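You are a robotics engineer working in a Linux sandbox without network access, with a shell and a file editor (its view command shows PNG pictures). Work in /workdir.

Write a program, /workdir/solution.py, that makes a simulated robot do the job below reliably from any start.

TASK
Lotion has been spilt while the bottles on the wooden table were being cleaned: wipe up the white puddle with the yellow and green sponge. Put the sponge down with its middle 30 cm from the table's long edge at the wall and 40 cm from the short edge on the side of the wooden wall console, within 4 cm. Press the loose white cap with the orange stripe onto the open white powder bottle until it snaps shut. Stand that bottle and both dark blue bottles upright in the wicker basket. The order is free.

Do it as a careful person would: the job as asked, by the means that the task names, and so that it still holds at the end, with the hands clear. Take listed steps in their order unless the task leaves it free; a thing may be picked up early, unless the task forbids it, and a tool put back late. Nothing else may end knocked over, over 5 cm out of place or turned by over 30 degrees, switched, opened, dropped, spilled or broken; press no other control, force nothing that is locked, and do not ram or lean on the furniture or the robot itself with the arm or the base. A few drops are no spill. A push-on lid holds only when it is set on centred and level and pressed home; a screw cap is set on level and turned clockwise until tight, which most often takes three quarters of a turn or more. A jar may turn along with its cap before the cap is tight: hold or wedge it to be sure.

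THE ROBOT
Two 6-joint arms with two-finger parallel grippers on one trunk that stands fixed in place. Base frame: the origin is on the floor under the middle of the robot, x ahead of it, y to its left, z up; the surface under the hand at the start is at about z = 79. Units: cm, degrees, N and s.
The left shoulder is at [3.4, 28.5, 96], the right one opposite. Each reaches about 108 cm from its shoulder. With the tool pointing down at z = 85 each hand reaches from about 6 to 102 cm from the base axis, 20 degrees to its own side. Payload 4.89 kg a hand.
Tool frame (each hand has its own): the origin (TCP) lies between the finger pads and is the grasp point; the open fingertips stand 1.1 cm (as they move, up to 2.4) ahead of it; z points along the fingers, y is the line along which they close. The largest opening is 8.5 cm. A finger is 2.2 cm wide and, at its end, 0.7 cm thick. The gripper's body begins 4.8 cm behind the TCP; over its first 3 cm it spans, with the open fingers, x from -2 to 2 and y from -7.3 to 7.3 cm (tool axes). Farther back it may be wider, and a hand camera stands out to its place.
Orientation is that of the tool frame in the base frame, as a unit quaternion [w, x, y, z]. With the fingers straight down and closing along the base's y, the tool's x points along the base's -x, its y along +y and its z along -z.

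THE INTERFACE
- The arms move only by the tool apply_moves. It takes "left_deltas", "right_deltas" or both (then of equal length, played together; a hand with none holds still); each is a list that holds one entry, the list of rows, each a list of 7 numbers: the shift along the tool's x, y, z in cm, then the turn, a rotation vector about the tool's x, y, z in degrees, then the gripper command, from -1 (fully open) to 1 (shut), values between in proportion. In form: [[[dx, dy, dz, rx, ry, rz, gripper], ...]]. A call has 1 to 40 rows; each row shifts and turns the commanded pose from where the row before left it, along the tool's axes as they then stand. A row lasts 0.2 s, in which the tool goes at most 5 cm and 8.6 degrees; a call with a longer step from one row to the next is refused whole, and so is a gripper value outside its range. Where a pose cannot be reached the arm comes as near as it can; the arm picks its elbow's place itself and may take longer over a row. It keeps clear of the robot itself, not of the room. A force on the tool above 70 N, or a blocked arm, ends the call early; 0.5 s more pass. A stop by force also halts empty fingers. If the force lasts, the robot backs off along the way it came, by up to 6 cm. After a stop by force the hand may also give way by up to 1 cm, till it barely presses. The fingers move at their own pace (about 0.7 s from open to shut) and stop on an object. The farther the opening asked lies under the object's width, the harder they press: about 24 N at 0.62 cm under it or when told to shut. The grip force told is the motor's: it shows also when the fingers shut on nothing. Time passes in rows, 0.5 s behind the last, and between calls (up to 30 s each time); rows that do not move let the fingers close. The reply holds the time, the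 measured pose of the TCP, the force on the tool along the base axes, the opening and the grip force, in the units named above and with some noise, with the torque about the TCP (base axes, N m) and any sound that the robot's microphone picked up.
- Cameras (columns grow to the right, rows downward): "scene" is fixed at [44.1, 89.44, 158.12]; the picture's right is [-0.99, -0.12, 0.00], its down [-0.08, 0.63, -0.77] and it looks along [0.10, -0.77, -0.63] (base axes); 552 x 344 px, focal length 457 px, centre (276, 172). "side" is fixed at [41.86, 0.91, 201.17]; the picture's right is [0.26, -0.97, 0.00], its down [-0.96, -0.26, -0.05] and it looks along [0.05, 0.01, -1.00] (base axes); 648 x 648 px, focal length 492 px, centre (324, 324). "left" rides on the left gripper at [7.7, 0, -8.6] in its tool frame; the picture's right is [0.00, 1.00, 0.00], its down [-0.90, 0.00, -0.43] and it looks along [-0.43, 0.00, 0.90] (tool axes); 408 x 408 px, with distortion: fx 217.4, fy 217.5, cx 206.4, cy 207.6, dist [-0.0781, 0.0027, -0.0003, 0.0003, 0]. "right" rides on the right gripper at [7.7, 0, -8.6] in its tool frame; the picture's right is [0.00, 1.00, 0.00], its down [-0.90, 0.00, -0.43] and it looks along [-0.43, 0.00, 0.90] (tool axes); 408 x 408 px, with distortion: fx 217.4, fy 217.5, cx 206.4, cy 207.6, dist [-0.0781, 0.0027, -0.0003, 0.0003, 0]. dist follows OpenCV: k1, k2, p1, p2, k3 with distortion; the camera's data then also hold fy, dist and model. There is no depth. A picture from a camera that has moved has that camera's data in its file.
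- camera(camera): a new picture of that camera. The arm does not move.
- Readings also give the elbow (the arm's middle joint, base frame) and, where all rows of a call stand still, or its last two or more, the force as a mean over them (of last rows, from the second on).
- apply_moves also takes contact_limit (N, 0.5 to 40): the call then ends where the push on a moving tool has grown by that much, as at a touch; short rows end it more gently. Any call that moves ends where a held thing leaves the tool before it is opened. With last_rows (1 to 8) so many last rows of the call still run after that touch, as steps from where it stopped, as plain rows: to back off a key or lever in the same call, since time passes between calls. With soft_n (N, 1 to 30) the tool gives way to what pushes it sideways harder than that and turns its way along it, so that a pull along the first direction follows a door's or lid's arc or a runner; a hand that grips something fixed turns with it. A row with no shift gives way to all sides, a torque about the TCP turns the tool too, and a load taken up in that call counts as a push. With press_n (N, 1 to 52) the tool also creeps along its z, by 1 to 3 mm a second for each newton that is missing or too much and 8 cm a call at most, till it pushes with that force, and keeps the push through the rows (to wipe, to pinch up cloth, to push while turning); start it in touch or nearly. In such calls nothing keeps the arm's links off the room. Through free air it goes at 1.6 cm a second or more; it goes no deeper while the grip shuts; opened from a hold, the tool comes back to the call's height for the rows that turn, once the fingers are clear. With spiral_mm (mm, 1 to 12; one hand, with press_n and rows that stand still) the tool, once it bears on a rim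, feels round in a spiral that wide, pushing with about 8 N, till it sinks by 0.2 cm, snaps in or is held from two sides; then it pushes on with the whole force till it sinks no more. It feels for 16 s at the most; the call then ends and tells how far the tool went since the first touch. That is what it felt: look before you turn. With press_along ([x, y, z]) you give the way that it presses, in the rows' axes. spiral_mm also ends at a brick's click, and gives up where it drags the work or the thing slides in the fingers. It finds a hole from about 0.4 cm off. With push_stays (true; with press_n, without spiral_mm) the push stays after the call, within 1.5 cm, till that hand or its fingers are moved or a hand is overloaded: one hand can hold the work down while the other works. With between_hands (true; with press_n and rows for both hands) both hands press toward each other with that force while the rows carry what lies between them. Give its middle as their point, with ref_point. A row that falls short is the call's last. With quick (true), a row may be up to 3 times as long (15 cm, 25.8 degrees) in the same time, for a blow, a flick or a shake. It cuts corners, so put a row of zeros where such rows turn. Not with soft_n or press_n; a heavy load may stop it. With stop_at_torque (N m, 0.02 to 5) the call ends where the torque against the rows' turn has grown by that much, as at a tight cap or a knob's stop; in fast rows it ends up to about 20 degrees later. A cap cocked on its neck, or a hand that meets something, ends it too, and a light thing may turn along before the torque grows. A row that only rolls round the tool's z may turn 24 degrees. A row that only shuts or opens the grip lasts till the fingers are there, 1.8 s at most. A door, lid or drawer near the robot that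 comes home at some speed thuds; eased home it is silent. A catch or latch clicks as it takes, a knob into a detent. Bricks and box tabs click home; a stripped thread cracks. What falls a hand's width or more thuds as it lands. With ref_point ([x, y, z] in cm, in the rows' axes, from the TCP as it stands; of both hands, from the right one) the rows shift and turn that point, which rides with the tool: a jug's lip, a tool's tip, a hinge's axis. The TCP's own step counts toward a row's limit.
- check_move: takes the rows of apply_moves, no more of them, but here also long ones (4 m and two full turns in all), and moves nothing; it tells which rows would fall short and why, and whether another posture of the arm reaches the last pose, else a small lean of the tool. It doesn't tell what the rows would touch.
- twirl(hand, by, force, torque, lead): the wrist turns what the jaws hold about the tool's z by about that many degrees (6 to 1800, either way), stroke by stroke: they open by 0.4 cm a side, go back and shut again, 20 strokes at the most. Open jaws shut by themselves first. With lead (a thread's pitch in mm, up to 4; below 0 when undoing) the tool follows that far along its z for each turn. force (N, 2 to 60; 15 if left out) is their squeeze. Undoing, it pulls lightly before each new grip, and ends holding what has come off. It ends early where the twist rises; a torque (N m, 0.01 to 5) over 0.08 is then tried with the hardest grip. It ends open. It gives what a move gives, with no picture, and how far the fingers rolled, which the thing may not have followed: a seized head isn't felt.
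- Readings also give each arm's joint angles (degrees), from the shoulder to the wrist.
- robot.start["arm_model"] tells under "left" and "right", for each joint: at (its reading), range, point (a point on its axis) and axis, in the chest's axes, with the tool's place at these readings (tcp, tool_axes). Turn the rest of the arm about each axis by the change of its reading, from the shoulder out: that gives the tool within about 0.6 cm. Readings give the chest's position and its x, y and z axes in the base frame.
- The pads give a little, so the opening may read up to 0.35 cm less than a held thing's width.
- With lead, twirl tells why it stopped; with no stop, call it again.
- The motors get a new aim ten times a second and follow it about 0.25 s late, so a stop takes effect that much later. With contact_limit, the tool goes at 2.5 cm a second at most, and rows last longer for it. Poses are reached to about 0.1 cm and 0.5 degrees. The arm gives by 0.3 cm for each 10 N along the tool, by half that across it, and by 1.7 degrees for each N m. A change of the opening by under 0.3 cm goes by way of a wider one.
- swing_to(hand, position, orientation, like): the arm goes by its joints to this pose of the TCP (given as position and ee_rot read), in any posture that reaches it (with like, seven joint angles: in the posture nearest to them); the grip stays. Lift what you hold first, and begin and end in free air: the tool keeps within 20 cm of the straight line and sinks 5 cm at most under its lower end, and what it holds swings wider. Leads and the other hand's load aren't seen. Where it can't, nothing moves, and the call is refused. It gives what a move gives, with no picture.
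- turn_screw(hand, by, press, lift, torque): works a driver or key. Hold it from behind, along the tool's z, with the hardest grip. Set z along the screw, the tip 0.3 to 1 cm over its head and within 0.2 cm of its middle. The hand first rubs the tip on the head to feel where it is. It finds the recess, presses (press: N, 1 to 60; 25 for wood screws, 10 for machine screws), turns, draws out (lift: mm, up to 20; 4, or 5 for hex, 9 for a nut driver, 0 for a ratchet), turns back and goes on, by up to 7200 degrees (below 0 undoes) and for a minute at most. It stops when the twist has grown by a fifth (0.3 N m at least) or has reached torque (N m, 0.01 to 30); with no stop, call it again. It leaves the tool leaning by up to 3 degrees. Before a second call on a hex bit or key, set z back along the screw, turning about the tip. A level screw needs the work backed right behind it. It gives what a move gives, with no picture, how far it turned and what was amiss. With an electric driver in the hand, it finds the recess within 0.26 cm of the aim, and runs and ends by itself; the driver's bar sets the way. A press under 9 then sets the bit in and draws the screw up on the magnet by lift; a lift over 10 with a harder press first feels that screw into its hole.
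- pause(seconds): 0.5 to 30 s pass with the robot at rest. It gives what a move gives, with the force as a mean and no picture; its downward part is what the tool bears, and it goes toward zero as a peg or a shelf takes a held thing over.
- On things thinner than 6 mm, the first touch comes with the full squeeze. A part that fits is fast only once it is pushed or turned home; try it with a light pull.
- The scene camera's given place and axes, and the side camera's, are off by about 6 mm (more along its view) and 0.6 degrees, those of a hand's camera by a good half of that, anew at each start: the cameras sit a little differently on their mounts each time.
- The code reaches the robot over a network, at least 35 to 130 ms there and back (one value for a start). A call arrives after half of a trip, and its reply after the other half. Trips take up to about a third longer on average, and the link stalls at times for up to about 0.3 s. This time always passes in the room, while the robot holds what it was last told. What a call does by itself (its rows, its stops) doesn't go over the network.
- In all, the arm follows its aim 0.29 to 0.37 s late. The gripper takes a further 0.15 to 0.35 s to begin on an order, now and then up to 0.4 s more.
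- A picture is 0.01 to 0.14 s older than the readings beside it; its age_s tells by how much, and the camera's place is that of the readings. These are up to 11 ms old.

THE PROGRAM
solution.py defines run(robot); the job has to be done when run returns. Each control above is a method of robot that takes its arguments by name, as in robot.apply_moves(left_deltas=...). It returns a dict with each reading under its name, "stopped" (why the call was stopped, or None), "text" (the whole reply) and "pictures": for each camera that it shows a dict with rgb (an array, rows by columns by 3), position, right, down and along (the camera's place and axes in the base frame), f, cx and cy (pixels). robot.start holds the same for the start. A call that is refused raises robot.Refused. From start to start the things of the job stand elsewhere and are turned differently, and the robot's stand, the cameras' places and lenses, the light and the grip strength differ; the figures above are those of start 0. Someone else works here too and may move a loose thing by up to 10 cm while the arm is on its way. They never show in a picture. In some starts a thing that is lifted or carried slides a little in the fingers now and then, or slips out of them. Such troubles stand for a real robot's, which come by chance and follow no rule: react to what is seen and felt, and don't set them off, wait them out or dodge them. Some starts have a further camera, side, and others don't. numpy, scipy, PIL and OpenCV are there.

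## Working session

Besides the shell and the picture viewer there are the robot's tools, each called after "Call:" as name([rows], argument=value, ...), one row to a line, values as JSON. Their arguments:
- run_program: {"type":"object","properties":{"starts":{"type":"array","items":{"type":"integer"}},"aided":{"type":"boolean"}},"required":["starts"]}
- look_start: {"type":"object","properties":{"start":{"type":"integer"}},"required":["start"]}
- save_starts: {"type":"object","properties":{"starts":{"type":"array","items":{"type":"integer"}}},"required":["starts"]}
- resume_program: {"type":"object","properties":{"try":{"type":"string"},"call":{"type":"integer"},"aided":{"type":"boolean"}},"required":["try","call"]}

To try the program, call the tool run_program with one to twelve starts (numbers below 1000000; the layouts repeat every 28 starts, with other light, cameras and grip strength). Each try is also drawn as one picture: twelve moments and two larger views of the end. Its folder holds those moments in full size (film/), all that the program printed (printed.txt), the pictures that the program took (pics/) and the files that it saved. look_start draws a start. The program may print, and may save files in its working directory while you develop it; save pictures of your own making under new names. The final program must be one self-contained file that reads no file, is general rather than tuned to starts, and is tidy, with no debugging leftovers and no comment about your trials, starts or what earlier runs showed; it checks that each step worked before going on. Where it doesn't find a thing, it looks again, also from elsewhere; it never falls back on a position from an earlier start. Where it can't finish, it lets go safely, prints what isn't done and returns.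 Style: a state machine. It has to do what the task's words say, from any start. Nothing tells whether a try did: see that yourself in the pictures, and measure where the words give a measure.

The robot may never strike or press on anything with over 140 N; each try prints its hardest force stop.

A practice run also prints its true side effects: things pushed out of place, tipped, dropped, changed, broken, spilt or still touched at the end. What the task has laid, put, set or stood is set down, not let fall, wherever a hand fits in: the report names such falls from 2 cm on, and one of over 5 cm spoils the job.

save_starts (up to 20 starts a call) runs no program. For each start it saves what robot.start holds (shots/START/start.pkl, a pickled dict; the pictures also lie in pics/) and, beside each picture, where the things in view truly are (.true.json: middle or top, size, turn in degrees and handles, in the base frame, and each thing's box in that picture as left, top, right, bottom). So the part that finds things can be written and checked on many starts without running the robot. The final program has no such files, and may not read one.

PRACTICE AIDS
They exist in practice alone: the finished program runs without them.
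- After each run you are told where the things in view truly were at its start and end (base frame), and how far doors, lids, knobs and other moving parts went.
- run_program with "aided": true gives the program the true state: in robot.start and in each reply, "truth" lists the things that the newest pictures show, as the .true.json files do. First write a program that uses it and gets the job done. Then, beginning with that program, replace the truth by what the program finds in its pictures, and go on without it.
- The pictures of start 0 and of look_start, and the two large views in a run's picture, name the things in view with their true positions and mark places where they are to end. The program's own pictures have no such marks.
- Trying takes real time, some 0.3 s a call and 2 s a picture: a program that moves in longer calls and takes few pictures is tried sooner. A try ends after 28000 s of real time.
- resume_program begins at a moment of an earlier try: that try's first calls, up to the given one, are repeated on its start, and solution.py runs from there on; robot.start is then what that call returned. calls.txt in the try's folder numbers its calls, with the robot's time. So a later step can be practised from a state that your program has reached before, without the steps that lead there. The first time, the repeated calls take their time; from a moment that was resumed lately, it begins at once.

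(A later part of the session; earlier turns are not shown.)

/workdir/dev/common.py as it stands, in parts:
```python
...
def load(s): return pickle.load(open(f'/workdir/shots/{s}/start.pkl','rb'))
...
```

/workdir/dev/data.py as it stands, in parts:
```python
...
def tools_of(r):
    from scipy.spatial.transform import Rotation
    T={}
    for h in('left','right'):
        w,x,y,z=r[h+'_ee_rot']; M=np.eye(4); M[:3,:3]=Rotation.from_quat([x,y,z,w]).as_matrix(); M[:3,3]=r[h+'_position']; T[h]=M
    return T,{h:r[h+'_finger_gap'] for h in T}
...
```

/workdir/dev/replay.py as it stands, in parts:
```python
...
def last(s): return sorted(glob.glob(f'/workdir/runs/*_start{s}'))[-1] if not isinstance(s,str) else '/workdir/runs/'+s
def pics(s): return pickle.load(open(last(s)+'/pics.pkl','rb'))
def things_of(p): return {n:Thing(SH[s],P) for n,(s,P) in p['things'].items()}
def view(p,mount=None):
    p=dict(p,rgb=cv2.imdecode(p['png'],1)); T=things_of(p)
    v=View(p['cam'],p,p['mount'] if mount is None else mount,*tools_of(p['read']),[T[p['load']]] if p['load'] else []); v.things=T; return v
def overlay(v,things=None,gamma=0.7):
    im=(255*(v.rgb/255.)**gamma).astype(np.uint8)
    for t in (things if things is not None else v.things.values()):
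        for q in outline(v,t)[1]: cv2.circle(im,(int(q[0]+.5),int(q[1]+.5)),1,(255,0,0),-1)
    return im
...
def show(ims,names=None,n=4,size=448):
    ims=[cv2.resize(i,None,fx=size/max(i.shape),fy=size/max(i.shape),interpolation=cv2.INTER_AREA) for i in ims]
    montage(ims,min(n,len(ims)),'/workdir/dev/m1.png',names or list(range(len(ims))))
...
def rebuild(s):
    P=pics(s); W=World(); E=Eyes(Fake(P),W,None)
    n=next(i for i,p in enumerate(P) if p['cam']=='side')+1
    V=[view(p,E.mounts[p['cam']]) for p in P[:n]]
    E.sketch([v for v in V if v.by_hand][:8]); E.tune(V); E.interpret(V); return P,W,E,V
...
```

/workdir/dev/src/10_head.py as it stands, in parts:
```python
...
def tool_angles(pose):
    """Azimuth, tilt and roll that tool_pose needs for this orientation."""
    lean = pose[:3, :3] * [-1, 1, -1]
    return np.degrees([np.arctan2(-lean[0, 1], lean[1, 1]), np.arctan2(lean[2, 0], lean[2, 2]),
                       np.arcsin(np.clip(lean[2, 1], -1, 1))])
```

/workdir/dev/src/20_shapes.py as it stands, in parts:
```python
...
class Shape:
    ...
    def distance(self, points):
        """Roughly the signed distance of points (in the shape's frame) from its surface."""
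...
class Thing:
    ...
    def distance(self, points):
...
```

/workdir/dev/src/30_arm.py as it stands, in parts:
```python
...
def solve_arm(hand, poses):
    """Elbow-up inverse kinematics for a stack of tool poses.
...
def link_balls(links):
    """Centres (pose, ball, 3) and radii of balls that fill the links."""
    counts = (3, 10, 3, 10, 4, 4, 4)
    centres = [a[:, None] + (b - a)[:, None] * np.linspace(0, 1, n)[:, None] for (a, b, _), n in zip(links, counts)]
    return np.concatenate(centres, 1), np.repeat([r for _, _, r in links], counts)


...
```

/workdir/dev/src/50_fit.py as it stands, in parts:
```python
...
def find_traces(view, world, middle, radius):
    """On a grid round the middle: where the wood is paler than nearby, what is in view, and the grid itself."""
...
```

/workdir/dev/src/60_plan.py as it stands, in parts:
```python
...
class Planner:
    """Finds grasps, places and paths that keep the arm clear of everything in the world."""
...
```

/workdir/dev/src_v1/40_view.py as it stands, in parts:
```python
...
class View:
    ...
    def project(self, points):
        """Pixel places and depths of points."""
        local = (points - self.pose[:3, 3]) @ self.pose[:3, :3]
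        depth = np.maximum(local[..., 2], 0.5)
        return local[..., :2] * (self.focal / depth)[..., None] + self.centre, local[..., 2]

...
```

```bash
cd /workdir; grep -n "" runs/015_start120/log.txt | sed -n 60,110p | cut -c1-260; cat runs/015_start120/calls.txt | sed -n 66,78p | cut -c1-400
```

```text
60:45 88.6 l 1 [41.11, 32.13, 91.96] F [-0.17, -0.06, -0.38] gap 6.8 0.1   
61:46 89.9 l 3 [41.1, 32.13, 91.96] F [-0.07, -0.38, -0.06] gap 6.8 0.1   
62:47 92.2 l 8 [41.08, 32.07, 98.96] F [0.5, 0.3, -0.8] gap 6.8 0.2   
63:48 pic scene 20
64:49 pic side 21
65:50 pic left 22
66:    powder bottle [41.1, 32.0, 87.2] yaw -52 lean 0.0 err [-0.05, 0.04, 0.05] yaw -0 truetilt 0
67:   plan cap cap left 0.1 [-90.0, -0.0, 0.0] 4.1
68:== take cap
69:51 96.3 l 14 [67.02, 12.13, 89.03] F [-0.2, -0.6, -0.1] gap 6.8 0.1   
70:52 pic scene 23
71:53 pic side 24
72:54 pic left 25
73:    cap [67.0, 12.0, 81.0] yaw 90 lean 0.0 err [-0.03, -0.04, 0.05] yaw 0 truetilt 0
74:55 97.8 l 2 [67.07, 12.17, 87.7] F [-0.6, -0.4, -0.3] gap 6.8 0.1   
75:56 101.1 l 13 [67.12, 12.05, 82.17] F [0.2, 0.4, -0.6] gap 6.8 0.0 {'contact_limit': 6}  
76:57 102.1 l 2 [66.88, 11.95, 82.15] F [0.2, 0.3, -0.2] gap 6.8 0.2   
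77:58 pic left 26
78:59 104.3 l 1 [66.89, 11.94, 82.17] F [0.15, 0.1, -0.03] gap 4.07 28.6   
79:== cap cap
80:60 106.0 l 5 [66.96, 11.99, 85.15] F [0.3, -0.3, 0.6] gap 4.07 28.8   
81:61 110.0 l 16 [44.69, 27.35, 100.86] F [0.1, 0.6, -0.5] gap 4.07 28.4   
82:62 pic scene 27
83:63 pic side 28
84:64 pic left 29
85:    load Rating(share=np.float64(0.8478260869565217), count=41)
86:    cap [44.7, 27.3, 99.9] yaw 128 lean 2.6 err [-0.05, -0.07, 0.16] yaw 0 truetilt 0
87:    powder bottle [41.1, 32.0, 87.2] yaw -52 lean 0.0 err [-0.02, 0.03, 0.05] yaw -0 truetilt 0
88:65 112.4 l 6 [41.06, 32.13, 98.88] F [0.0, 0.0, -0.3] gap 4.07 28.3   
89:66 113.3 l 1 [41.08, 32.12, 98.34] F [0.3, 0.6, 0.3] gap 4.07 28.7   
90:67 114.4 l 2 [41.18, 32.06, 98.13] F [0.3, 1.1, -0.6] gap 4.07 28.5   
91:68 115.5 l 2 [41.09, 32.01, 98.21] F [0.8, 0.6, -0.4] gap 4.07 28.5   
92:69 116.5 l 2 [41.05, 32.15, 98.23] F [-0.8, 0.2, 0.6] gap 4.07 28.1   
93:70 117.6 l 2 [41.09, 32.05, 98.22] F [-0.2, -0.7, 0.0] gap 4.07 28.7   
94:71 120.6 l 14 [41.1, 32.06, 96.01] F [-1.3, -0.4, -0.7] gap 4.07 28.6 {'contact_limit': 5} stopped in row 12 (left hand): the force on the tool changed by as much as was asked; the commanded pose now l snap
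95:72 123.7 l 12 [41.29, 31.98, 95.91] F [1.38, -3.69, 16.7] gap 4.07 28.4 {'press_n': 18, 'press_along': [0.04481389230661503, -0.008442617211335513, 0.9989596775000249]}  
96:73 126.0 l 8 [40.92, 32.14, 99.07] F [0.3, -0.3, -1.4] gap 4.07 28.5   
97:!! cap the cap did not snap
98:== recover cap
99:74 131.1 l 25 [51.77, 12.52, 94.94] F [-1.2, 2.9, 2.2] gap 4.03 28.9  stopped in row 22 (left hand): the force on the tool passed its limit at 70 N (the readings are from after the pop
100:!! recover the left arm was stopped on its way
101:== recover cap
102:75 132.7 l 7 [51.8, 12.32, 93.46] F [0.2, 1.1, -1.5] gap 4.03 28.9  stopped in row 5 (left hand): the force on the tool passed its limit at 70 N (the readings are from after the  snap
103:!! recover the left arm was stopped on its way
104:== recover cap
105:76 133.9 l 27 [51.79, 12.39, 93.04] F [-0.9, 1.0, 0.4] gap 4.03 29.2 {'contact_limit': 3.5} stopped in row 3 (left hand): the force on the tool changed by as much as was asked; the commanded pose now li 
106:77 135.2 l 1 [51.81, 12.31, 93.03] F [-0.15, 0.4, 0.12] gap 6.83 0.2   
107:78 136.5 l 3 [51.81, 12.31, 93.03] F [-0.12, 0.04, 0.17] gap 6.83 0.0   
108:79 138.5 l 7 [51.36, 12.39, 100.04] F [0.6, 0.2, -0.2] gap 6.83 0.0   
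109:== survey cap
110:80 139.8 l 1 [51.37, 12.39, 100.04] F [-0.16, -0.08, 0.08] gap 8.51 0.0   
66 113.3 s apply_moves
67 114.4 s apply_moves
68 115.5 s apply_moves
69 116.5 s apply_moves
70 117.6 s apply_moves
71 120.6 s apply_moves
72 123.7 s apply_moves
73 126.0 s apply_moves
74 131.1 s apply_moves
75 132.7 s apply_moves
76 133.9 s apply_moves
77 135.2 s apply_moves
78 136.5 s apply_moves
```

```bash
cd /workdir; for s in 117 122 116; do echo "#### $s"; grep -nE "^(==|!!|   plan|    traces|    table)" runs/015_start$s/log.txt | cut -c1-160; done
```

```text
#### 117
1:== survey 
39:    table [64.25, 15.25] spill 592 ['scene', 'side'] {'left': [0.0, -0.2, -0.5, 0.1, 0.0, 0.1], 'right': [0.0, -0.2, -0.7, 0.3, -0.0, -0.0]}
40:   plan powder bottle put left 3.0 [11.0, 30.0, 0.0] 7.0
41:== take powder bottle
51:== put powder bottle
68:   plan cap cap left 0.1 [-90.0, -0.0, 0.0] 4.1
69:== take cap
81:== cap cap
101:   plan other blue bottle put right 0.1 [-21.0, 15.0, 0.0] 4.1
102:== take other blue bottle
114:== put other blue bottle
131:   plan blue bottle put left 0.0 [7.0, -0.0, 0.0] 4.1
132:== take blue bottle
145:== put blue bottle
163:   plan sponge wipe right 0.0 [-8.0, -0.0, 0.0] 6.4
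164:== take sponge
177:== wipe sponge
191:    traces 56 [56.6, -28.5, 79.0]
203:    traces 45 [56.5, -28.6, 79.0]
215:    traces 41 [56.7, -28.4, 79.0]
227:    traces 46 [56.4, -28.6, 79.0]
228:!! wipe the sponge cannot be brought over the spill
229:== recover sponge
245:== survey sponge
283:    table [64.25, 15.25] spill 46 ['scene', 'side'] {'left': [0.0, -0.2, -0.5, 0.1, 0.0, 0.1], 'right': [0.0, -0.2, -0.7, 0.3, -0.0, -0.0]}
284:   plan sponge wipe right 0.0 [1.0, 0.0, 0.0] 6.4
285:== take sponge
296:== wipe sponge
298:!! wipe the sponge cannot be brought over the spill
299:== recover sponge
315:== survey sponge
352:    table [64.25, 15.25] spill 46 ['scene', 'side'] {'left': [0.0, -0.2, -0.5, 0.1, 0.0, 0.1], 'right': [0.0, -0.2, -0.7, 0.3, -0.0, -0.0]}
353:   plan sponge wipe right 0.0 [1.0, 0.0, 0.0] 6.4
354:== take sponge
364:== wipe sponge
377:    traces 0 0
393:== survey 
430:    table [64.25, 15.25] spill 0 ['scene', 'side'] {'left': [0.0, -0.2, -0.5, 0.1, 0.0, 0.1], 'right': [0.0, -0.2, -0.7, 0.3, -0.0, -0.0]}
#### 122
1:== survey 
39:    table [64.25, 10.75] spill 600 ['scene', 'side'] {'left': [0.4, -0.0, 0.7, -0.1, 0.1, 0.1], 'right': [-0.3, -0.1, -0.3, 0.5, -0.0, -0.2]}
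40:   plan powder bottle put left 0.1 [38.0, -0.0, 0.0] 4.1
41:== take powder bottle
52:== put powder bottle
69:   plan cap cap left 0.1 [-90.0, -0.0, 0.0] 4.1
70:== take cap
80:== cap cap
100:   plan blue bottle put left 0.7 [-17.0, 15.0, 0.0] 4.1
101:== take blue bottle
113:== put blue bottle
131:   plan other blue bottle put right 0.1 [74.0, -0.0, 0.0] 4.1
132:== take other blue bottle
145:== put other blue bottle
162:   plan sponge wipe right 0.9 [2.0, -0.0, 0.0] 6.4
163:== take sponge
174:== wipe sponge
188:    traces 55 [56.5, -33.4, 79.0]
189:!! wipe the sponge cannot be brought over the spill
190:== recover sponge
206:== survey sponge
244:    table [64.25, 10.75] spill 55 ['scene', 'side'] {'left': [0.4, -0.0, 0.7, -0.1, 0.1, 0.1], 'right': [-0.3, -0.1, -0.3, 0.5, -0.0, -0.2]}
245:   plan sponge wipe right 0.0 [0.0, -0.0, 0.0] 6.4
246:== take sponge
257:== wipe sponge
259:!! wipe the sponge cannot be brought over the spill
260:== recover sponge
276:== survey sponge
313:    table [64.25, 10.75] spill 55 ['scene', 'side'] {'left': [0.4, -0.0, 0.7, -0.1, 0.1, 0.1], 'right': [-0.3, -0.1, -0.3, 0.5, -0.0, -0.2]}
314:   plan sponge wipe right 0.0 [0.0, -0.0, 0.0] 6.4
315:== take sponge
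326:== wipe sponge
328:!! wipe the sponge cannot be brought over the spill
329:== recover sponge
334:== survey sponge
371:    table [64.25, 10.75] spill 55 ['scene', 'side'] {'left': [0.4, -0.0, 0.7, -0.1, 0.1, 0.1], 'right': [-0.3, -0.1, -0.3, 0.5, -0.0, -0.2]}
372:   plan sponge wipe right 0.0 [0.0, -0.0, -0.0] 6.4
373:== take sponge
383:== wipe sponge
385:!! wipe the sponge cannot be brought over the spill
386:== recover sponge
402:== survey sponge
439:    table [64.25, 10.75] spill 55 ['scene', 'side'] {'left': [0.4, -0.0, 0.7, -0.1, 0.1, 0.1], 'right': [-0.3, -0.1, -0.3, 0.5, -0.0, -0.2]}
440:   plan sponge wipe right 0.0 [-0.0, -0.0, 0.0] 6.4
441:== take sponge
452:== wipe sponge
454:!! wipe the sponge cannot be brought over the spill
455:== recover sponge
471:== survey sponge
508:    table [64.25, 10.75] spill 55 ['scene', 'side'] {'left': [0.4, -0.0, 0.7, -0.1, 0.1, 0.1], 'right': [-0.3, -0.1, -0.3, 0.5, -0.0, -0.2]}
509:   plan sponge wipe right 0.0 [1.0, -0.0, 0.0] 6.4
510:== take sponge
520:== wipe sponge
533:    traces 106 [44.6, -10.0, 79.0]
534:!! wipe the sponge cannot be brought over the spill
535:== recover sponge
541:== survey sponge
578:    table [64.25, 10.75] spill 106 ['scene', 'side'] {'left': [0.4, -0.0, 0.7, -0.1, 0.1, 0.1], 'right': [-0.3, -0.1, -0.3, 0.5, -0.0, -0.2]}
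579:   plan sponge wipe right 2.2 [15.0, 15.0, 0.0] 6.4
580:== take sponge
590:== wipe sponge
603:    traces 0 0
619:== survey 
656:    table [64.25, 10.75] spill 0 ['scene', 'side'] {'left': [0.4, -0.0, 0.7, -0.1, 0.1, 0.1], 'right': [-0.3, -0.1, -0.3, 0.5, -0.0, -0.2]}
#### 116
1:== survey 
39:    table [64.25, 10.25] spill 612 ['scene', 'side'] {'left': [-0.1, -0.1, -0.4, 0.0, -0.0, 0.2], 'right': [0.3, 0.1, -0.3, 0.3, -0.2, 0.1]}
40:   plan powder bottle put right 0.5 [-1.0, 30.0, 0.0] 4.1
41:== take powder bottle
52:== put powder bottle
69:   plan cap cap left 3.6 [-90.0, -0.0, 0.0] 4.1
70:== take cap
83:== cap cap
103:   plan blue bottle put right 0.1 [48.0, 15.0, 0.0] 4.1
104:== take blue bottle
116:== put blue bottle
133:   plan other blue bottle put left 2.7 [-2.0, 45.0, 0.0] 4.1
134:== take other blue bottle
147:== put other blue bottle
165:   plan sponge wipe right 0.2 [-33.0, -0.0, 0.0] 6.4
166:== take sponge
179:== wipe sponge
193:    traces 0 0
209:== survey 
231:!! survey no free way for the left arm
232:== recover 
234:== survey 
270:    table [64.25, 10.25] spill 0 ['scene', 'side'] {'left': [-0.1, -0.1, -0.4, 0.0, -0.0, 0.2], 'right': [0.3, 0.1, -0.3, 0.3, -0.2, 0.1]}
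```

```bash
cd /workdir; grep -nE "^(==|!!|   plan|    traces|    table|    cap|    powder|    basket)|stopped" runs/015_start107/log.txt | cut -c1-170 | head -120
```

```text
1:== survey 
29:    basket [28.5, 48.3, 84.5] yaw 90 lean 0.0 err [-0.13, -0.03, 0.0] yaw 0 truetilt 0
32:    powder bottle [71.9, 22.1, 86.4] yaw 18 lean 0.0 err [-0.04, -0.01, 0.05] yaw -0 truetilt 0
34:    cap [67.0, 6.9, 81.0] yaw 90 lean 0.0 
36:    table [59.75, 10.25] spill 556 ['scene', 'side'] {'left': [0.0, -0.1, 0.3, 0.3, 0.0, 0.3], 'right': [0.1, -0.3, -0.1, 0.2, 0.1, -0.0]}
37:   plan powder bottle put left 0.3 [18.0, 30.0, 0.0] 4.1
38:== take powder bottle
44:    powder bottle [71.9, 22.1, 86.4] yaw 18 lean 0.0 err [-0.0, -0.04, 0.05] yaw -0 truetilt 0
49:== put powder bottle
56:    powder bottle [28.6, 48.3, 99.8] yaw 166 lean 0.2 err [-0.03, -0.01, -0.08] yaw 1 truetilt 0
58:43 83.1 l 30 [28.36, 48.36, 92.55] F [0.7, 0.1, 1.8] gap 4.01 31.5 {'contact_limit': 3.5} stopped in row 27 (left hand): the force on the tool changed by as much as wa
65:    powder bottle [28.5, 48.5, 87.1] yaw 165 lean 0.0 err [-0.06, -0.04, 0.05] yaw -1 truetilt 0
66:   plan cap cap left 2.7 [-90.0, 15.0, 0.0] 4.1
67:== take cap
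72:    cap [67.0, 6.8, 81.0] yaw 90 lean 0.0 err [-0.03, -0.19, 0.05] yaw -0 truetilt 0
78:== cap cap
80:!! cap no free way for the left arm
81:== recover cap
87:    cap [63.6, 7.0, 85.0] yaw 152 lean 3.4 err [0.13, -0.22, -0.13] yaw 2 truetilt 0
89:65 118.9 l 13 [63.75, 7.14, 82.34] F [0.5, -0.2, -0.3] gap 4.08 31.1 {'contact_limit': 3.5} stopped in row 11 (left hand): the force on the tool changed by as much as 
96:    cap [63.7, 7.1, 81.0] yaw 148 lean 0.0 err [0.06, -0.08, 0.05] yaw 0 truetilt 0
97:== survey cap
125:    basket [28.5, 48.3, 84.5] yaw 90 lean 0.0 err [-0.13, -0.03, 0.0] yaw 0 truetilt 0
128:    powder bottle [28.5, 48.5, 87.1] yaw 165 lean 0.0 err [-0.06, -0.04, 0.05] yaw -1 truetilt 0
130:    cap [63.4, 7.0, 81.0] yaw 151 lean 180.0 
132:    table [59.75, 10.25] spill 544 ['scene', 'side'] {'left': [0.0, -0.1, 0.3, 0.3, 0.0, 0.3], 'right': [0.1, -0.3, -0.1, 0.2, 0.1, -0.0]}
133:   plan other blue bottle put left 0.2 [71.0, -0.0, 0.0] 4.1
134:== take other blue bottle
146:== put other blue bottle
155:115 204.4 l 30 [28.38, 38.78, 97.26] F [-0.4, -0.3, -2.3] gap 4.07 31.2 {'contact_limit': 3.5} stopped in row 29 (left hand): the force on the tool changed by as much
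163:   plan cap cap left 2.2 [-34.0, 15.0, 0.0] 4.1
164:== take cap
169:    cap [63.7, 7.1, 81.0] yaw 149 lean 0.0 err [0.08, -0.07, 0.05] yaw 1 truetilt 0
174:== cap cap
176:!! cap no free way for the left arm
177:== recover cap
183:    cap [63.9, 7.1, 84.9] yaw 151 lean 3.9 err [0.15, -0.26, -0.17] yaw 2 truetilt 0
185:136 230.8 l 13 [63.91, 7.47, 82.35] F [-0.6, -0.4, -0.1] gap 4.08 31.8 {'contact_limit': 3.5} stopped in row 11 (left hand): the force on the tool changed by as much 
192:    cap [63.9, 7.4, 81.0] yaw 148 lean 0.0 err [0.09, -0.12, 0.05] yaw 0 truetilt 0
193:== survey cap
221:    basket [28.5, 48.3, 84.5] yaw 90 lean 0.0 err [-0.13, -0.03, 0.0] yaw 0 truetilt 0
224:    powder bottle [28.5, 48.5, 87.1] yaw 165 lean 0.0 err [-0.06, -0.04, 0.05] yaw -1 truetilt 0
226:    cap [63.9, 7.4, 81.0] yaw 148 lean 0.0 
228:    table [59.75, 10.25] spill 536 ['scene', 'side'] {'left': [0.0, -0.1, 0.3, 0.3, 0.0, 0.3], 'right': [0.1, -0.3, -0.1, 0.2, 0.1, -0.0]}
229:   plan cap cap left 2.2 [-32.0, 15.0, -0.0] 4.1
230:== take cap
236:    cap [63.9, 7.4, 81.0] yaw 149 lean 0.0 err [0.11, -0.15, 0.05] yaw 1 truetilt 0
241:== cap cap
243:!! cap no free way for the left arm
244:== recover cap
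245:180 305.9 l 11 [63.9, 7.32, 82.17] F [-0.8, 0.0, 0.5] gap 4.09 31.2 {'contact_limit': 3.5} stopped in row 9 (left hand): the force on the tool changed by as much as w
249:== survey cap
277:    basket [28.5, 48.3, 84.5] yaw 90 lean 0.0 err [-0.13, -0.03, 0.0] yaw 0 truetilt 0
280:    powder bottle [28.5, 48.5, 87.1] yaw 165 lean 0.0 err [-0.06, -0.04, 0.05] yaw -1 truetilt 0
282:    cap [63.8, 7.3, 81.0] yaw 149 lean 0.0 
284:    table [59.75, 10.25] spill 540 ['scene', 'side'] {'left': [0.0, -0.1, 0.3, 0.3, 0.0, 0.3], 'right': [0.1, -0.3, -0.1, 0.2, 0.1, -0.0]}
285:   plan cap cap left 2.2 [-31.0, 15.0, 0.0] 4.1
286:== take cap
292:    cap [63.9, 7.2, 81.0] yaw 149 lean 0.0 err [0.11, -0.16, 0.05] yaw 1 truetilt 0
297:== cap cap
299:!! cap no free way for the left arm
300:== recover cap
306:    cap [63.8, 7.1, 84.9] yaw 152 lean 2.9 err [0.2, -0.27, -0.15] yaw 3 truetilt 0
308:226 383.1 l 13 [63.74, 7.49, 82.31] F [0.2, 0.2, -0.6] gap 4.09 31.8 {'contact_limit': 3.5} stopped in row 11 (left hand): the force on the tool changed by as much as
315:    cap [63.7, 7.5, 81.0] yaw 148 lean 0.0 err [0.09, -0.12, 0.05] yaw 0 truetilt 0
316:== survey cap
344:    basket [28.5, 48.3, 84.5] yaw 90 lean 0.0 err [-0.13, -0.03, 0.0] yaw 0 truetilt 0
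347:    powder bottle [28.5, 48.5, 87.1] yaw 165 lean 0.0 err [-0.06, -0.04, 0.05] yaw -1 truetilt 0
349:    cap [63.6, 7.6, 81.0] yaw 148 lean 0.0 
351:    table [59.75, 10.25] spill 540 ['scene', 'side'] {'left': [0.0, -0.1, 0.3, 0.3, 0.0, 0.3], 'right': [0.1, -0.3, -0.1, 0.2, 0.1, -0.0]}
352:   plan cap cap left 2.2 [-32.0, 15.0, 0.0] 4.1
353:== take cap
359:    cap [63.7, 7.5, 81.0] yaw 149 lean 0.0 err [0.1, -0.13, 0.05] yaw 1 truetilt 0
365:== cap cap
367:!! cap no free way for the left arm
368:== recover cap
374:    cap [63.6, 7.2, 85.1] yaw 151 lean 2.7 err [0.13, -0.22, -0.12] yaw 2 truetilt 0
376:276 461.0 l 13 [63.77, 7.31, 82.35] F [-0.1, -0.5, 1.0] gap 4.08 31.9 {'contact_limit': 3.5} stopped in row 11 (left hand): the force on the tool changed by as much a
383:    cap [63.7, 7.3, 81.0] yaw 148 lean 0.0 err [0.09, -0.12, 0.05] yaw 1 truetilt 0
384:== survey cap
412:    basket [28.5, 48.3, 84.5] yaw 90 lean 0.0 err [-0.13, -0.03, 0.0] yaw 0 truetilt 0
415:    powder bottle [28.5, 48.5, 87.1] yaw 165 lean 0.0 err [-0.06, -0.04, 0.05] yaw -1 truetilt 0
417:    cap [63.7, 7.3, 81.0] yaw 148 lean 0.0 
419:    table [59.75, 10.25] spill 532 ['scene', 'side'] {'left': [0.0, -0.1, 0.3, 0.3, 0.0, 0.3], 'right': [0.1, -0.3, -0.1, 0.2, 0.1, -0.0]}
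420:   plan cap cap left 2.2 [-32.0, 15.0, 0.0] 4.1
421:== take cap
427:    cap [63.7, 7.3, 81.0] yaw 148 lean 0.0 err [0.07, -0.13, 0.05] yaw 1 truetilt 0
432:== cap cap
434:!! cap no free way for the left arm
435:== recover cap
436:320 535.1 l 11 [63.61, 7.25, 81.82] F [0.4, -0.9, 0.2] gap 4.02 31.6 {'contact_limit': 3.5} stopped in row 10 (left hand): the force on the tool changed by as much as
440:== survey cap
468:    basket [28.5, 48.3, 84.5] yaw 90 lean 0.0 err [-0.13, -0.03, 0.0] yaw 0 truetilt 0
471:    powder bottle [28.5, 48.5, 87.1] yaw 165 lean 0.0 err [-0.06, -0.04, 0.05] yaw -1 truetilt 0
473:    cap [63.4, 7.3, 81.0] yaw 152 lean 180.0 
475:    table [59.75, 10.25] spill 536 ['scene', 'side'] {'left': [0.0, -0.1, 0.3, 0.3, 0.0, 0.3], 'right': [0.1, -0.3, -0.1, 0.2, 0.1, -0.0]}
476:   plan blue bottle put left 0.6 [-113.0, 30.0, 0.0] 4.1
477:== take blue bottle
488:== put blue bottle
510:375 631.8 l 30 [29.77, 58.83, 98.86] F [-0.2, -0.4, -2.4] gap 3.76 31.7 {'contact_limit': 3.5} stopped in row 29 (left hand): the force on the tool changed by as much
518:   plan cap put left 42.0 [62.0, -45.0, -0.0] 7.0
519:== take cap
525:    cap [63.4, 7.4, 81.0] yaw 151 lean 180.0 err [-0.06, 0.06, 0.05] yaw 4 truetilt 0
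531:== put cap
538:    cap [63.3, 7.0, 86.1] yaw 90 lean 92.0 err [-0.34, -0.16, 0.87] yaw -0 truetilt 91
539:!! put there is no place for the cap
540:== recover cap
541:!! recover there is no place for the cap
542:== recover cap
543:!! recover there is no place for the cap
544:== recover cap
545:397 664.6 l 14 [63.21, 7.24, 81.56] F [0.5, 0.5, 1.5] gap 6.95 31.8 {'contact_limit': 3.5} stopped in row 11 (left hand): the force on the tool changed by as much as 
549:== survey cap
576:    basket [24.6, 44.9, 84.5] yaw 0 lean 0.0 err [-6.11, -5.85, 0.0] yaw 89 truetilt 0
579:    powder bottle [30.6, 51.0, 87.1] yaw 167 lean 0.0 err [-0.1, -0.0, 0.05] yaw -0 truetilt 0
581:    cap [62.9, 7.2, 81.0] yaw -90 lean 90.0 
583:    table [59.75, 10.25] spill 536 ['scene', 'side'] {'left': [0.0, -0.1, 0.3, 0.3, 0.0, 0.3], 'right': [0.1, -0.3, -0.1, 0.2, 0.1, -0.0]}
584:!! survey the basket is not where it was
585:== recover cap
587:== survey cap
```

```bash
cd /workdir/dev; sed -n 177,192p ../runs/015_start117/log.txt | cut -c1-150; sed -n 520,534p ../runs/015_start122/log.txt | cut -c1-150;  sed -n 174,189p ../runs/015_start122/log.txt | cut -c1-150; sed -n 488,518p ../runs/015_start107/log.txt | cut -c1-190
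```

```text
== wipe sponge
137 253.5 r 5 [40.41, -17.55, 84.82] F [-0.6, -0.2, -0.5] gap 4.53 6.3   
138 256.4 r 10 [59.77, -12.01, 85.27] F [0.7, -0.2, 0.1] gap 4.53 6.1   
139 259.2 r 12 [59.82, -11.95, 82.23] F [-0.7, -0.5, 2.1] gap 4.56 7.0 {'contact_limit': 3} stopped in row 11 (right hand): the force on the tool chan
140 266.2 r 31 [58.01, -11.63, 81.85] F [1.6, 2.5, 4.8] gap 4.59 7.7   
141 273.3 r 31 [59.76, -14.16, 81.87] F [-3.5, 1.1, 4.7] gap 4.59 7.4   
142 280.1 r 30 [61.82, -12.29, 81.85] F [-2.1, -2.1, 4.7] gap 4.59 6.9   
143 282.0 r 5 [61.83, -12.23, 84.7] F [0.1, -0.2, -0.2] gap 4.52 6.4   
144 285.0 r 11 [58.96, -12.13, 107.94] F [-0.9, 0.1, 0.1] gap 4.52 6.7   
145 pic right 55
146 287.5 r 7 [68.98, -12.06, 107.9] F [0.9, 0.3, 0.5] gap 4.52 6.3   
147 pic right 56
148 289.9 r 7 [78.99, -12.08, 107.9] F [0.6, 0.0, 0.1] gap 4.52 6.2   
149 pic right 57
    traces 56 [56.6, -28.5, 79.0]
150 294.1 r 15 [56.66, -28.41, 84.95] F [0.2, -0.2, 0.7] gap 4.52 6.2   
== wipe sponge
397 666.7 r 5 [80.27, -16.26, 84.89] F [-0.6, 0.3, 0.1] gap 4.45 6.3   
398 670.1 r 13 [56.74, -33.36, 85.23] F [-0.3, -0.1, -0.3] gap 4.45 6.3   
399 672.7 r 12 [56.83, -33.24, 82.47] F [-1.0, 0.6, 1.4] gap 4.5 6.6 {'contact_limit': 3} stopped in row 10 (right hand): the force on the tool change
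400 678.4 r 25 [57.9, -33.25, 82.13] F [-1.5, -1.3, 3.9] gap 4.5 7.3   
401 683.9 r 24 [57.81, -33.31, 82.15] F [-0.5, -2.8, 3.2] gap 4.5 6.9   
402 685.6 r 5 [57.82, -33.14, 84.85] F [-0.4, -0.9, -0.8] gap 4.44 6.0   
403 688.7 r 12 [58.91, -17.28, 107.86] F [0.1, -1.2, -0.2] gap 4.44 6.0   
404 pic right 172
405 691.0 r 7 [68.52, -14.55, 107.92] F [0.8, 0.5, -0.1] gap 4.44 6.2   
406 pic right 173
407 693.2 r 7 [77.94, -11.97, 107.97] F [-0.5, -0.3, -0.5] gap 4.44 6.4   
408 pic right 174
    traces 106 [44.6, -10.0, 79.0]
!! wipe the sponge cannot be brought over the spill
== wipe sponge
134 222.8 r 5 [32.47, -23.71, 84.89] F [0.7, -0.1, 0.6] gap 4.46 6.3   
135 226.2 r 13 [59.86, -16.92, 85.08] F [-0.3, -0.1, 0.4] gap 4.46 6.3   
136 228.8 r 12 [59.9, -16.89, 82.29] F [0.9, -0.8, 1.7] gap 4.52 6.3 {'contact_limit': 3} stopped in row 10 (right hand): the force on the tool change
137 235.8 r 31 [58.0, -16.25, 82.01] F [1.5, 2.1, 4.2] gap 4.52 7.4   
138 242.7 r 31 [59.74, -18.73, 81.98] F [-2.6, 1.0, 3.9] gap 4.52 7.4   
139 249.4 r 30 [61.79, -16.97, 81.95] F [-1.5, -1.9, 4.0] gap 4.52 7.4   
140 251.1 r 5 [61.82, -16.9, 84.81] F [0.1, -0.5, 0.5] gap 4.48 5.8   
141 254.0 r 11 [58.85, -16.82, 108.09] F [-0.3, -0.2, 0.2] gap 4.48 5.7   
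142 pic right 55
143 256.3 r 7 [68.92, -16.99, 107.96] F [-0.2, 0.3, -0.1] gap 4.48 6.6   
144 pic right 56
145 258.5 r 7 [78.88, -16.94, 108.06] F [0.1, 0.0, -0.4] gap 4.48 5.7   
146 pic right 57
    traces 55 [56.5, -33.4, 79.0]
!! wipe the sponge cannot be brought over the spill
== put blue bottle
360 606.2 l 5 [76.45, -2.07, 99.58] F [0.3, -0.5, -2.8] gap 4.13 31.9   
361 612.9 l 28 [63.84, 40.09, 109.92] F [-0.8, -0.3, -3.4] gap 3.92 32.0   
362 619.2 l 28 [30.75, 57.72, 109.84] F [0.1, -0.3, -3.6] gap 3.86 32.4   
363 pic scene 163
364 pic side 164
365 pic left 165
    load Rating(share=np.float64(0.6216216216216216), count=106)
    blue bottle [30.9, 57.5, 101.2] yaw -55 lean 3.8 err [-0.17, 0.17, 0.14] yaw -1 truetilt 2
366 621.9 l 5 [30.19, 58.34, 110.7] F [-0.5, -0.5, -2.9] gap 3.86 31.8   
367 pic scene 166
368 pic side 167
369 pic left 168
    load Rating(share=np.float64(0.6785714285714286), count=107)
    blue bottle [30.9, 57.6, 101.5] yaw -59 lean 1.1 err [-0.02, -0.03, -0.48] yaw 0 truetilt 2
370 623.9 l 2 [30.19, 58.38, 111.34] F [-0.2, 0.8, -2.8] gap 3.86 32.0   
371 pic scene 169
372 pic side 170
373 pic left 171
    load Rating(share=np.float64(0.7322834645669292), count=122)
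    blue bottle [31.0, 57.4, 101.7] yaw -59 lean 2.3 err [0.11, -0.26, -0.92] yaw 1 truetilt 1
374 625.5 l 1 [29.75, 59.0, 111.71] F [0.7, 0.1, -2.3] gap 3.86 31.9   
375 631.8 l 30 [29.77, 58.83, 98.86] F [-0.2, -0.4, -2.4] gap 3.76 31.7 {'contact_limit': 3.5} stopped in row 29 (left hand): the force on the tool changed by as much as was asked; the comma
376 633.1 l 1 [29.76, 58.83, 98.86] F [-0.05, 0.06, -0.66] gap 6.61 0.1   
377 634.5 l 3 [29.77, 58.83, 98.86] F [-0.13, -0.06, -0.2] gap 6.61 0.1   
378 636.8 l 8 [31.49, 56.41, 105.23] F [0.6, -1.5, -0.9] gap 6.61 0.1   
379 pic scene 172
380 pic side 173
381 pic left 174
    blue bottle [30.9, 57.5, 89.6] yaw 121 lean 0.0 err [-0.05, -0.04, 0.0] yaw 6 truetilt 0
   plan cap put left 42.0 [62.0, -45.0, -0.0] 7.0
```

```bash
cd /workdir/dev; cat > t_tr.py <<'E'
from replay import *
ims=[];names=[]
for s,idx in ((117,(55,56,57)),(122,(55,56,57)),(122,(172,173,174))):
    P,W,E,V=rebuild(s); pud=W.spill.mean(0)
    for i in idx:
        v=view(P[i]); W.things=v.things
        pale,clear,grid=find_traces(v,W,pud,18)
        im=(255*(v.rgb/255.)**0.7).astype(np.uint8)
        for q in v.project(grid[pale])[0]: im[int(q[1]+.5),int(q[0]+.5)]=(255,0,0)
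        ims.append(im); names.append(f'{s} {i} {pale.sum()}')
show(ims,names,3)
E
python t_tr.py
```

```text
(no output)
```

View /workdir/dev/m1.png

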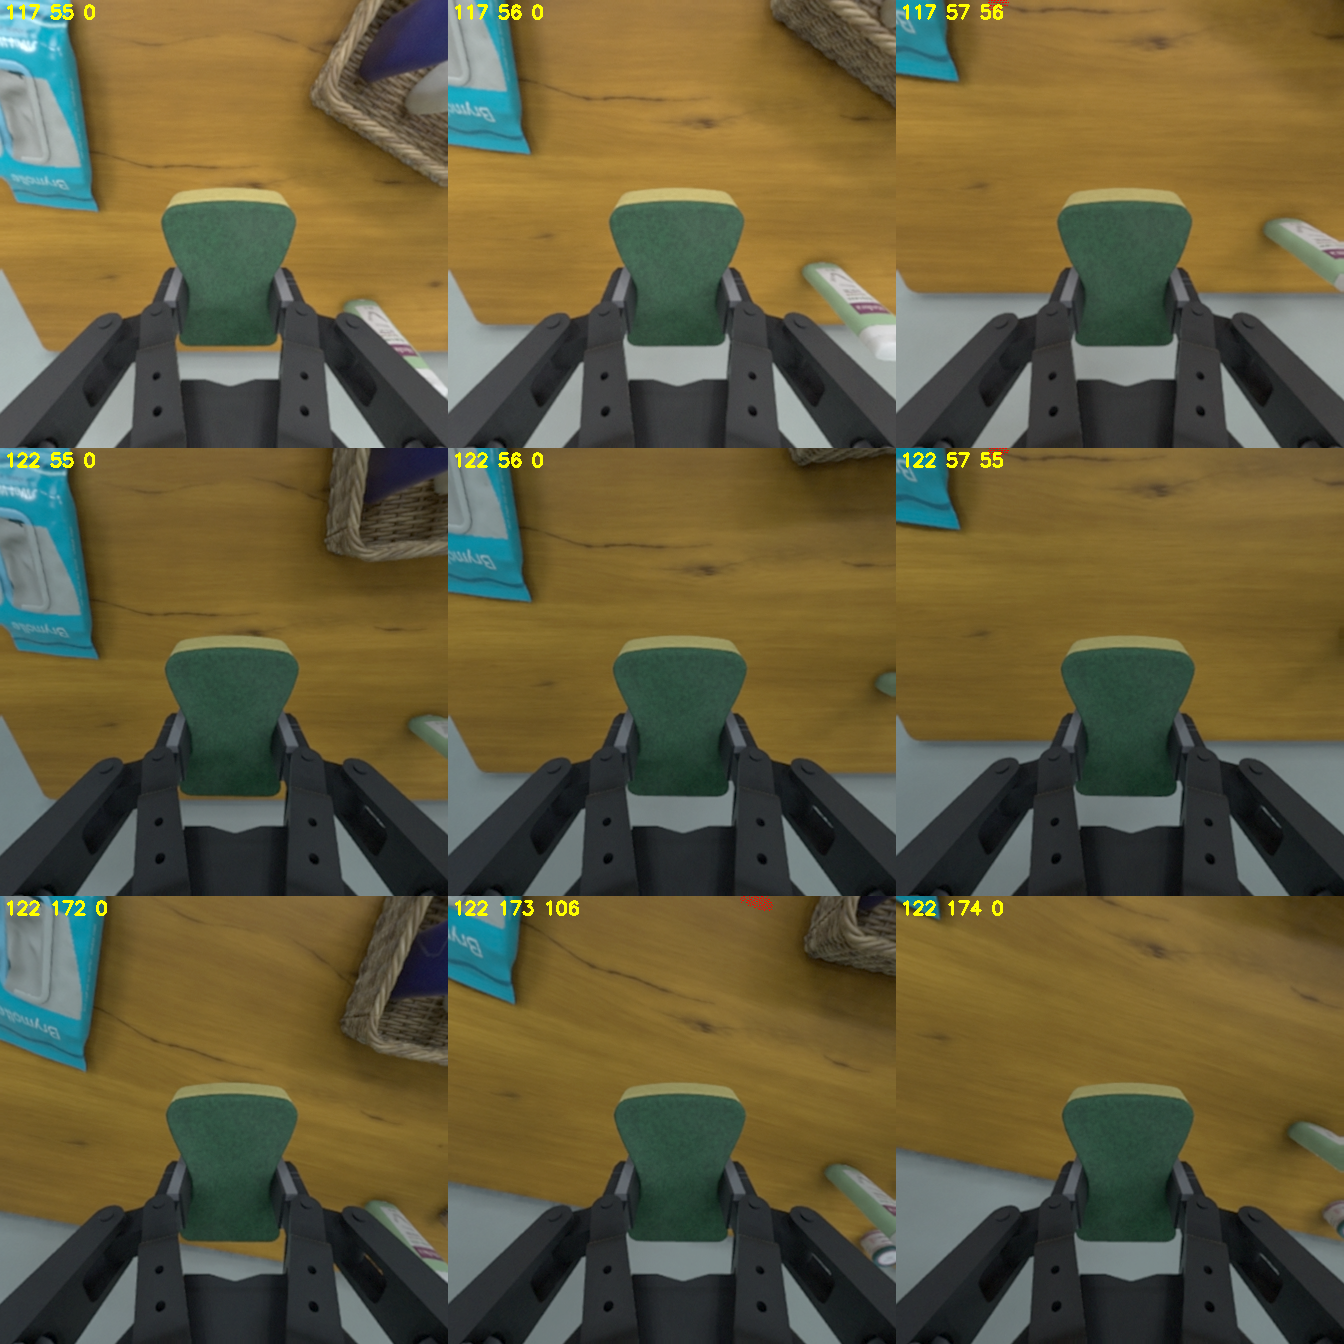

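```bash
cd /workdir/dev; cat > t_mv.py <<'E'
"when did things move (truth in pics)"
import sys,pickle,glob,numpy as np
s=sys.argv[1]; d=sorted(glob.glob(f'/workdir/runs/*_start{s}'))[-1] if s.isdigit() else '/workdir/runs/'+s
P=pickle.load(open(d+'/pics.pkl','rb')); last={}
for i,p in enumerate(P):
    seen={}
    for t in p['truth'] or []:
        if 'centre' in t: seen.setdefault(t['name'],[]).append(t)
    for n,ts in seen.items():
        if len(ts)>1 or (len(sys.argv)>2 and not any(k in n for k in sys.argv[2:])): continue
        t=ts[0]; c=np.array(t['centre']+[t.get('yaw',0)/5,t.get('tilt',0)/5])
        if n in last and np.abs(c-last[n]).max()>0.5: print('pic',i,'call',p['tag'],n,np.round(last[n][:3],1),'->',t['centre'],t.get('yaw'),t.get('tilt'))
        last[n]=c
print(sorted(last))
E
python t_mv.py 107 basket; python - <<'E'
import pickle,glob
print([ (s,list(pickle.load(open(f'/workdir/shots/{s}/start.pkl','rb'))['pictures'])) for s in range(40) if 'side' not in pickle.load(open(f'/workdir/shots/{s}/start.pkl','rb'))['pictures']])
E
sed -n 545,600p ../runs/015_start107/log.txt | cut -c1-150
```

```text
pic 163 call 363 wicker basket [28.6 48.3 84.5] -> [29.6, 49.5, 84.5] 90.0 0
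pic 166 call 367 wicker basket [29.6 49.5 84.5] -> [30.3, 50.2, 84.5] 91.0 0
pic 172 call 379 wicker basket [30.3 50.2 84.5] -> [30.7, 50.8, 84.5] 91.0 0
pic 195 call 430 wicker basket [30.7 50.8 84.5] -> [32.4, 53.2, 84.5] 90.0 0
pic 203 call 451 wicker basket [32.4 53.2 84.5] -> [32.9, 54.1, 84.5] 90.0 0
['wicker basket']
[]
397 664.6 l 14 [63.21, 7.24, 81.56] F [0.5, 0.5, 1.5] gap 6.95 31.8 {'contact_limit': 3.5} stopped in row 11 (left hand): the force on the tool change
398 666.0 l 1 [63.2, 7.24, 81.55] F [0.08, 0.05, 0.28] gap 8.53 0.1   
399 667.3 l 3 [63.21, 7.24, 81.56] F [-0.24, -0.07, -0.09] gap 8.53 0.2   
400 669.5 l 7 [58.25, 7.18, 86.45] F [0.0, -0.2, 0.1] gap 8.53 0.1   
== survey cap
401 674.1 l 19 [51.98, 41.73, 134.11] F [0.0, 0.4, -0.4] gap 8.53 0.2   
402 677.1 l 11 [41.79, 35.8, 130.1] F [0.4, 0.7, -0.9] gap 8.53 0.1   
403 pic left 182
404 680.2 l 11 [68.78, 30.82, 127.63] F [-0.3, -0.1, -0.6] gap 8.53 0.1   
405 pic left 183
406 683.6 l 13 [74.56, 22.84, 117.82] F [-1.1, -0.3, -0.6] gap 8.53 0.0   
407 pic left 184
408 686.7 l 11 [75.05, 49.17, 122.54] F [-0.4, -1.4, 0.3] gap 8.53 0.0   
409 pic left 185
410 690.2 l 13 [52.07, 41.79, 134.09] F [0.0, -0.1, 0.0] gap 8.53 0.0   
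411 693.8 r 14 [42.02, -36.14, 130.19] F [0.3, 0.4, 0.1] gap 8.51 0.0   
412 pic right 186
413 696.9 r 11 [69.0, -31.04, 127.7] F [0.0, -0.2, 1.1] gap 8.51 0.2   
414 pic right 187
415 700.4 r 13 [74.59, -23.0, 117.93] F [-0.2, -0.1, 0.3] gap 8.51 0.0   
416 pic right 188
417 703.5 r 11 [75.21, -49.34, 122.47] F [0.2, -0.4, 0.8] gap 8.51 0.1   
418 pic right 189
419 707.3 r 15 [38.26, -70.13, 122.05] F [0.3, 0.4, 0.2] gap 8.51 0.1   
420 710.3 r 11 [46.09, -63.05, 114.43] F [-0.2, -0.1, 0.2] gap 8.51 0.2   
421 pic right 190
422 713.4 r 11 [38.29, -70.1, 122.02] F [1.1, 0.7, 0.5] gap 8.51 0.0   
423 pic left 191
424 pic right 192
425 pic scene 193
426 pic side 194
    basket [24.6, 44.9, 84.5] yaw 0 lean 0.0 err [-6.11, -5.85, 0.0] yaw 89 truetilt 0
    blue bottle [30.9, 57.5, 89.6] yaw 121 lean 0.0 err [-0.05, -0.04, 0.0] yaw 6 truetilt 0
    other blue bottle [30.6, 41.1, 89.6] yaw -1 lean 0.0 err [-0.13, -0.06, 0.0] yaw 0 truetilt 0
    powder bottle [30.6, 51.0, 87.1] yaw 167 lean 0.0 err [-0.1, -0.0, 0.05] yaw -0 truetilt 0
    green bottle [83.5, 31.2, 88.4] yaw 89 lean 0.0 
    cap [62.9, 7.2, 81.0] yaw -90 lean 90.0 
    sponge [36.2, -4.5, 80.6] yaw 141 lean 0.0 err [-0.03, -0.1, 0.0] yaw 0 truetilt None
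    table [59.75, 10.25] spill 536 ['scene', 'side'] {'left': [0.0, -0.1, 0.3, 0.3, 0.0, 0.3], 'right': [0.1, -0.3, -0.1, 0.2, 0.1, -0.0]}
!! survey the basket is not where it was
== recover cap
427 719.6 l 11 [52.06, 41.65, 144.18] F [-0.2, 0.6, 0.4] gap 8.53 0.0   
== survey cap
428 722.9 l 12 [44.98, 65.88, 124.28] F [0.6, 0.3, 0.3] gap 8.53 0.1   
429 726.9 l 16 [42.77, 19.81, 125.16] F [-0.2, 0.6, 0.1] gap 8.53 0.2   
430 pic left 195
431 729.9 l 11 [69.91, 14.86, 122.65] F [-0.5, -0.2, -0.1] gap 8.53 0.0   
432 pic left 196
433 733.4 l 13 [75.47, 6.82, 112.75] F [-0.2, 0.1, 0.1] gap 8.53 0.0   
434 pic left 197
435 736.5 l 11 [76.06, 33.19, 117.52] F [-0.5, -0.1, 0.2] gap 8.53 0.1   
436 pic left 198
437 740.5 l 16 [45.07, 65.86, 124.22] F [0.0, 0.3, 0.3] gap 8.53 0.0   
438 744.7 r 17 [42.96, -20.17, 125.24] F [0.6, 0.4, -0.7] gap 8.51 0.1   
439 pic right 199
440 747.8 r 11 [69.99, -15.13, 122.75] F [0.3, 0.1, 0.8] gap 8.51 0.1   
```

```bash
cd /workdir/dev; cat > t_x.py <<'E'
from replay import *
P,W,E,V=rebuild(107)
print(pickle.load(open('/workdir/shots/0/start.pkl','rb'))['arm_model']['left'])
for i in (160,165,168,171,174,182,195):
    p=P[i]; tools,gaps=tools_of(p['read']); W.things=things_of(p)
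    pl=Planner(W,tools); j,g,links=solve_arm('left',tools['left'][None])
    c,r=link_balls(links); d=W.things['basket'].distance(c[0])-r
    print(i,np.round(tools['left'][:3,3],1),np.round(tool_angles(tools['left'])),p['read']['left_joint angles'],np.round(j[0]),'min',d.min().round(2),d.argmin(),c[0][d.argmin()].round(1), d[:6].round(1))
ims=[overlay(view(P[i])) for i in (163,164,166,167)]
show(ims,n=2,size=648)
E
python t_x.py
```

```text
{'at': [10.95, 1.26, 0.0, 85.44, 86.7, 90.0, 10.93], 'range': [[-170.0, 170.0], [-95.0, 112.0], [0.0, 0.0], [2.0, 164.0], [-66.0, 273.0], [-170.0, 170.0], [-175.0, 175.0]], 'point': [[6.0, 42.0, 0.0], [3.38, 28.45, 0.0], [3.38, 28.45, 0.0], [6.79, 41.13, 42.49], [45.21, 33.7, 44.75], [42.8, 21.23, 44.75], [52.61, 19.34, 34.75]], 'axis': [[0.0, 0.0, -1.0], [0.1899, 0.9818, 0.0], [0.0, 0.0, 0.0], [0.1899, 0.9818, 0.0], [-0.1899, -0.9818, 0.0], [0.9818, -0.1899, 0.0], [0.0001, 0.0001, 1.0]], 'slides': [False, False, False, False, False, False, False], 'tcp': [52.61, 19.33, 20.54], 'tool_axes': [[-1.0, 0.0002, 0.0001], [0.0002, 1.0, -0.0001], [-0.0001, -0.0001, -1.0]]}
160 [ 77.8   1.2 102.6] [-113.   30.    0.] [11.8, 48.2, 0.0, 41.5, 83.7, 60.4, -102.5] [  12.   48.   42.   84.   60. -103.] min 7.86 0 [ 5.2 38.1 96. ] [ 7.9  9.7 13.7 11.1 10.  10.2]
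165 [ 30.8  57.7 109.8] [136.  30.   0.] [-35.3, -24.3, 0.0, 118.5, 88.1, 119.5, 101.8] [-35. -24. 119.  88. 119. 102.] min 1.97 1 [12.6 32.6 96. ] [ 5.1  2.   2.4  2.   6.6 11.3]
168 [ 30.2  58.3 110.7] [130.  26.  -1.] [-39.3, -28.4, 0.0, 119.9, 91.8, 116.3, 91.1] [-39. -28. 120.  92. 116.  91.] min 1.45 3 [14.7 31.3 96. ] [ 4.9  1.5  1.6  1.5  6.1 10.9]
171 [ 30.2  58.4 111.3] [129.  27.  -1.] [-38.7, -28.6, 0.0, 119.4, 91.5, 117.2, 90.8] [-39. -29. 119.  92. 117.  91.] min 1.52 3 [14.6 31.2 96. ] [ 4.9  1.6  1.7  1.5  6.2 10.9]
174 [ 31.5  56.4 105.2] [128.  25.  -1.] [-35.7, -27.0, 0.0, 126.7, 99.1, 115.0, 92.8] [-36. -27. 127.  99. 115.  93.] min 1.92 1 [12.7 32.7 96. ] [ 5.1  1.9  2.3  2.   6.6 11.3]
182 [ 41.8  35.8 130.1] [ -0. -12.   0.] [-10.1, -7.6, 0.0, 70.8, 51.3, 92.5, -9.9] [-10.  -8.  71.  51.  92. -10.] min 5.92 1 [ 8.  30.7 96. ] [ 6.5  5.9  8.4  6.7 10.  13.8]Traceback (most recent call last):
  File "/workdir/dev/t_x.py", line 7, in <module>
    c,r=link_balls(links); d=W.things['basket'].distance(c[0])-r
                             ~~~~~~~~^^^^^^^^^^
KeyError: 'basket'
```

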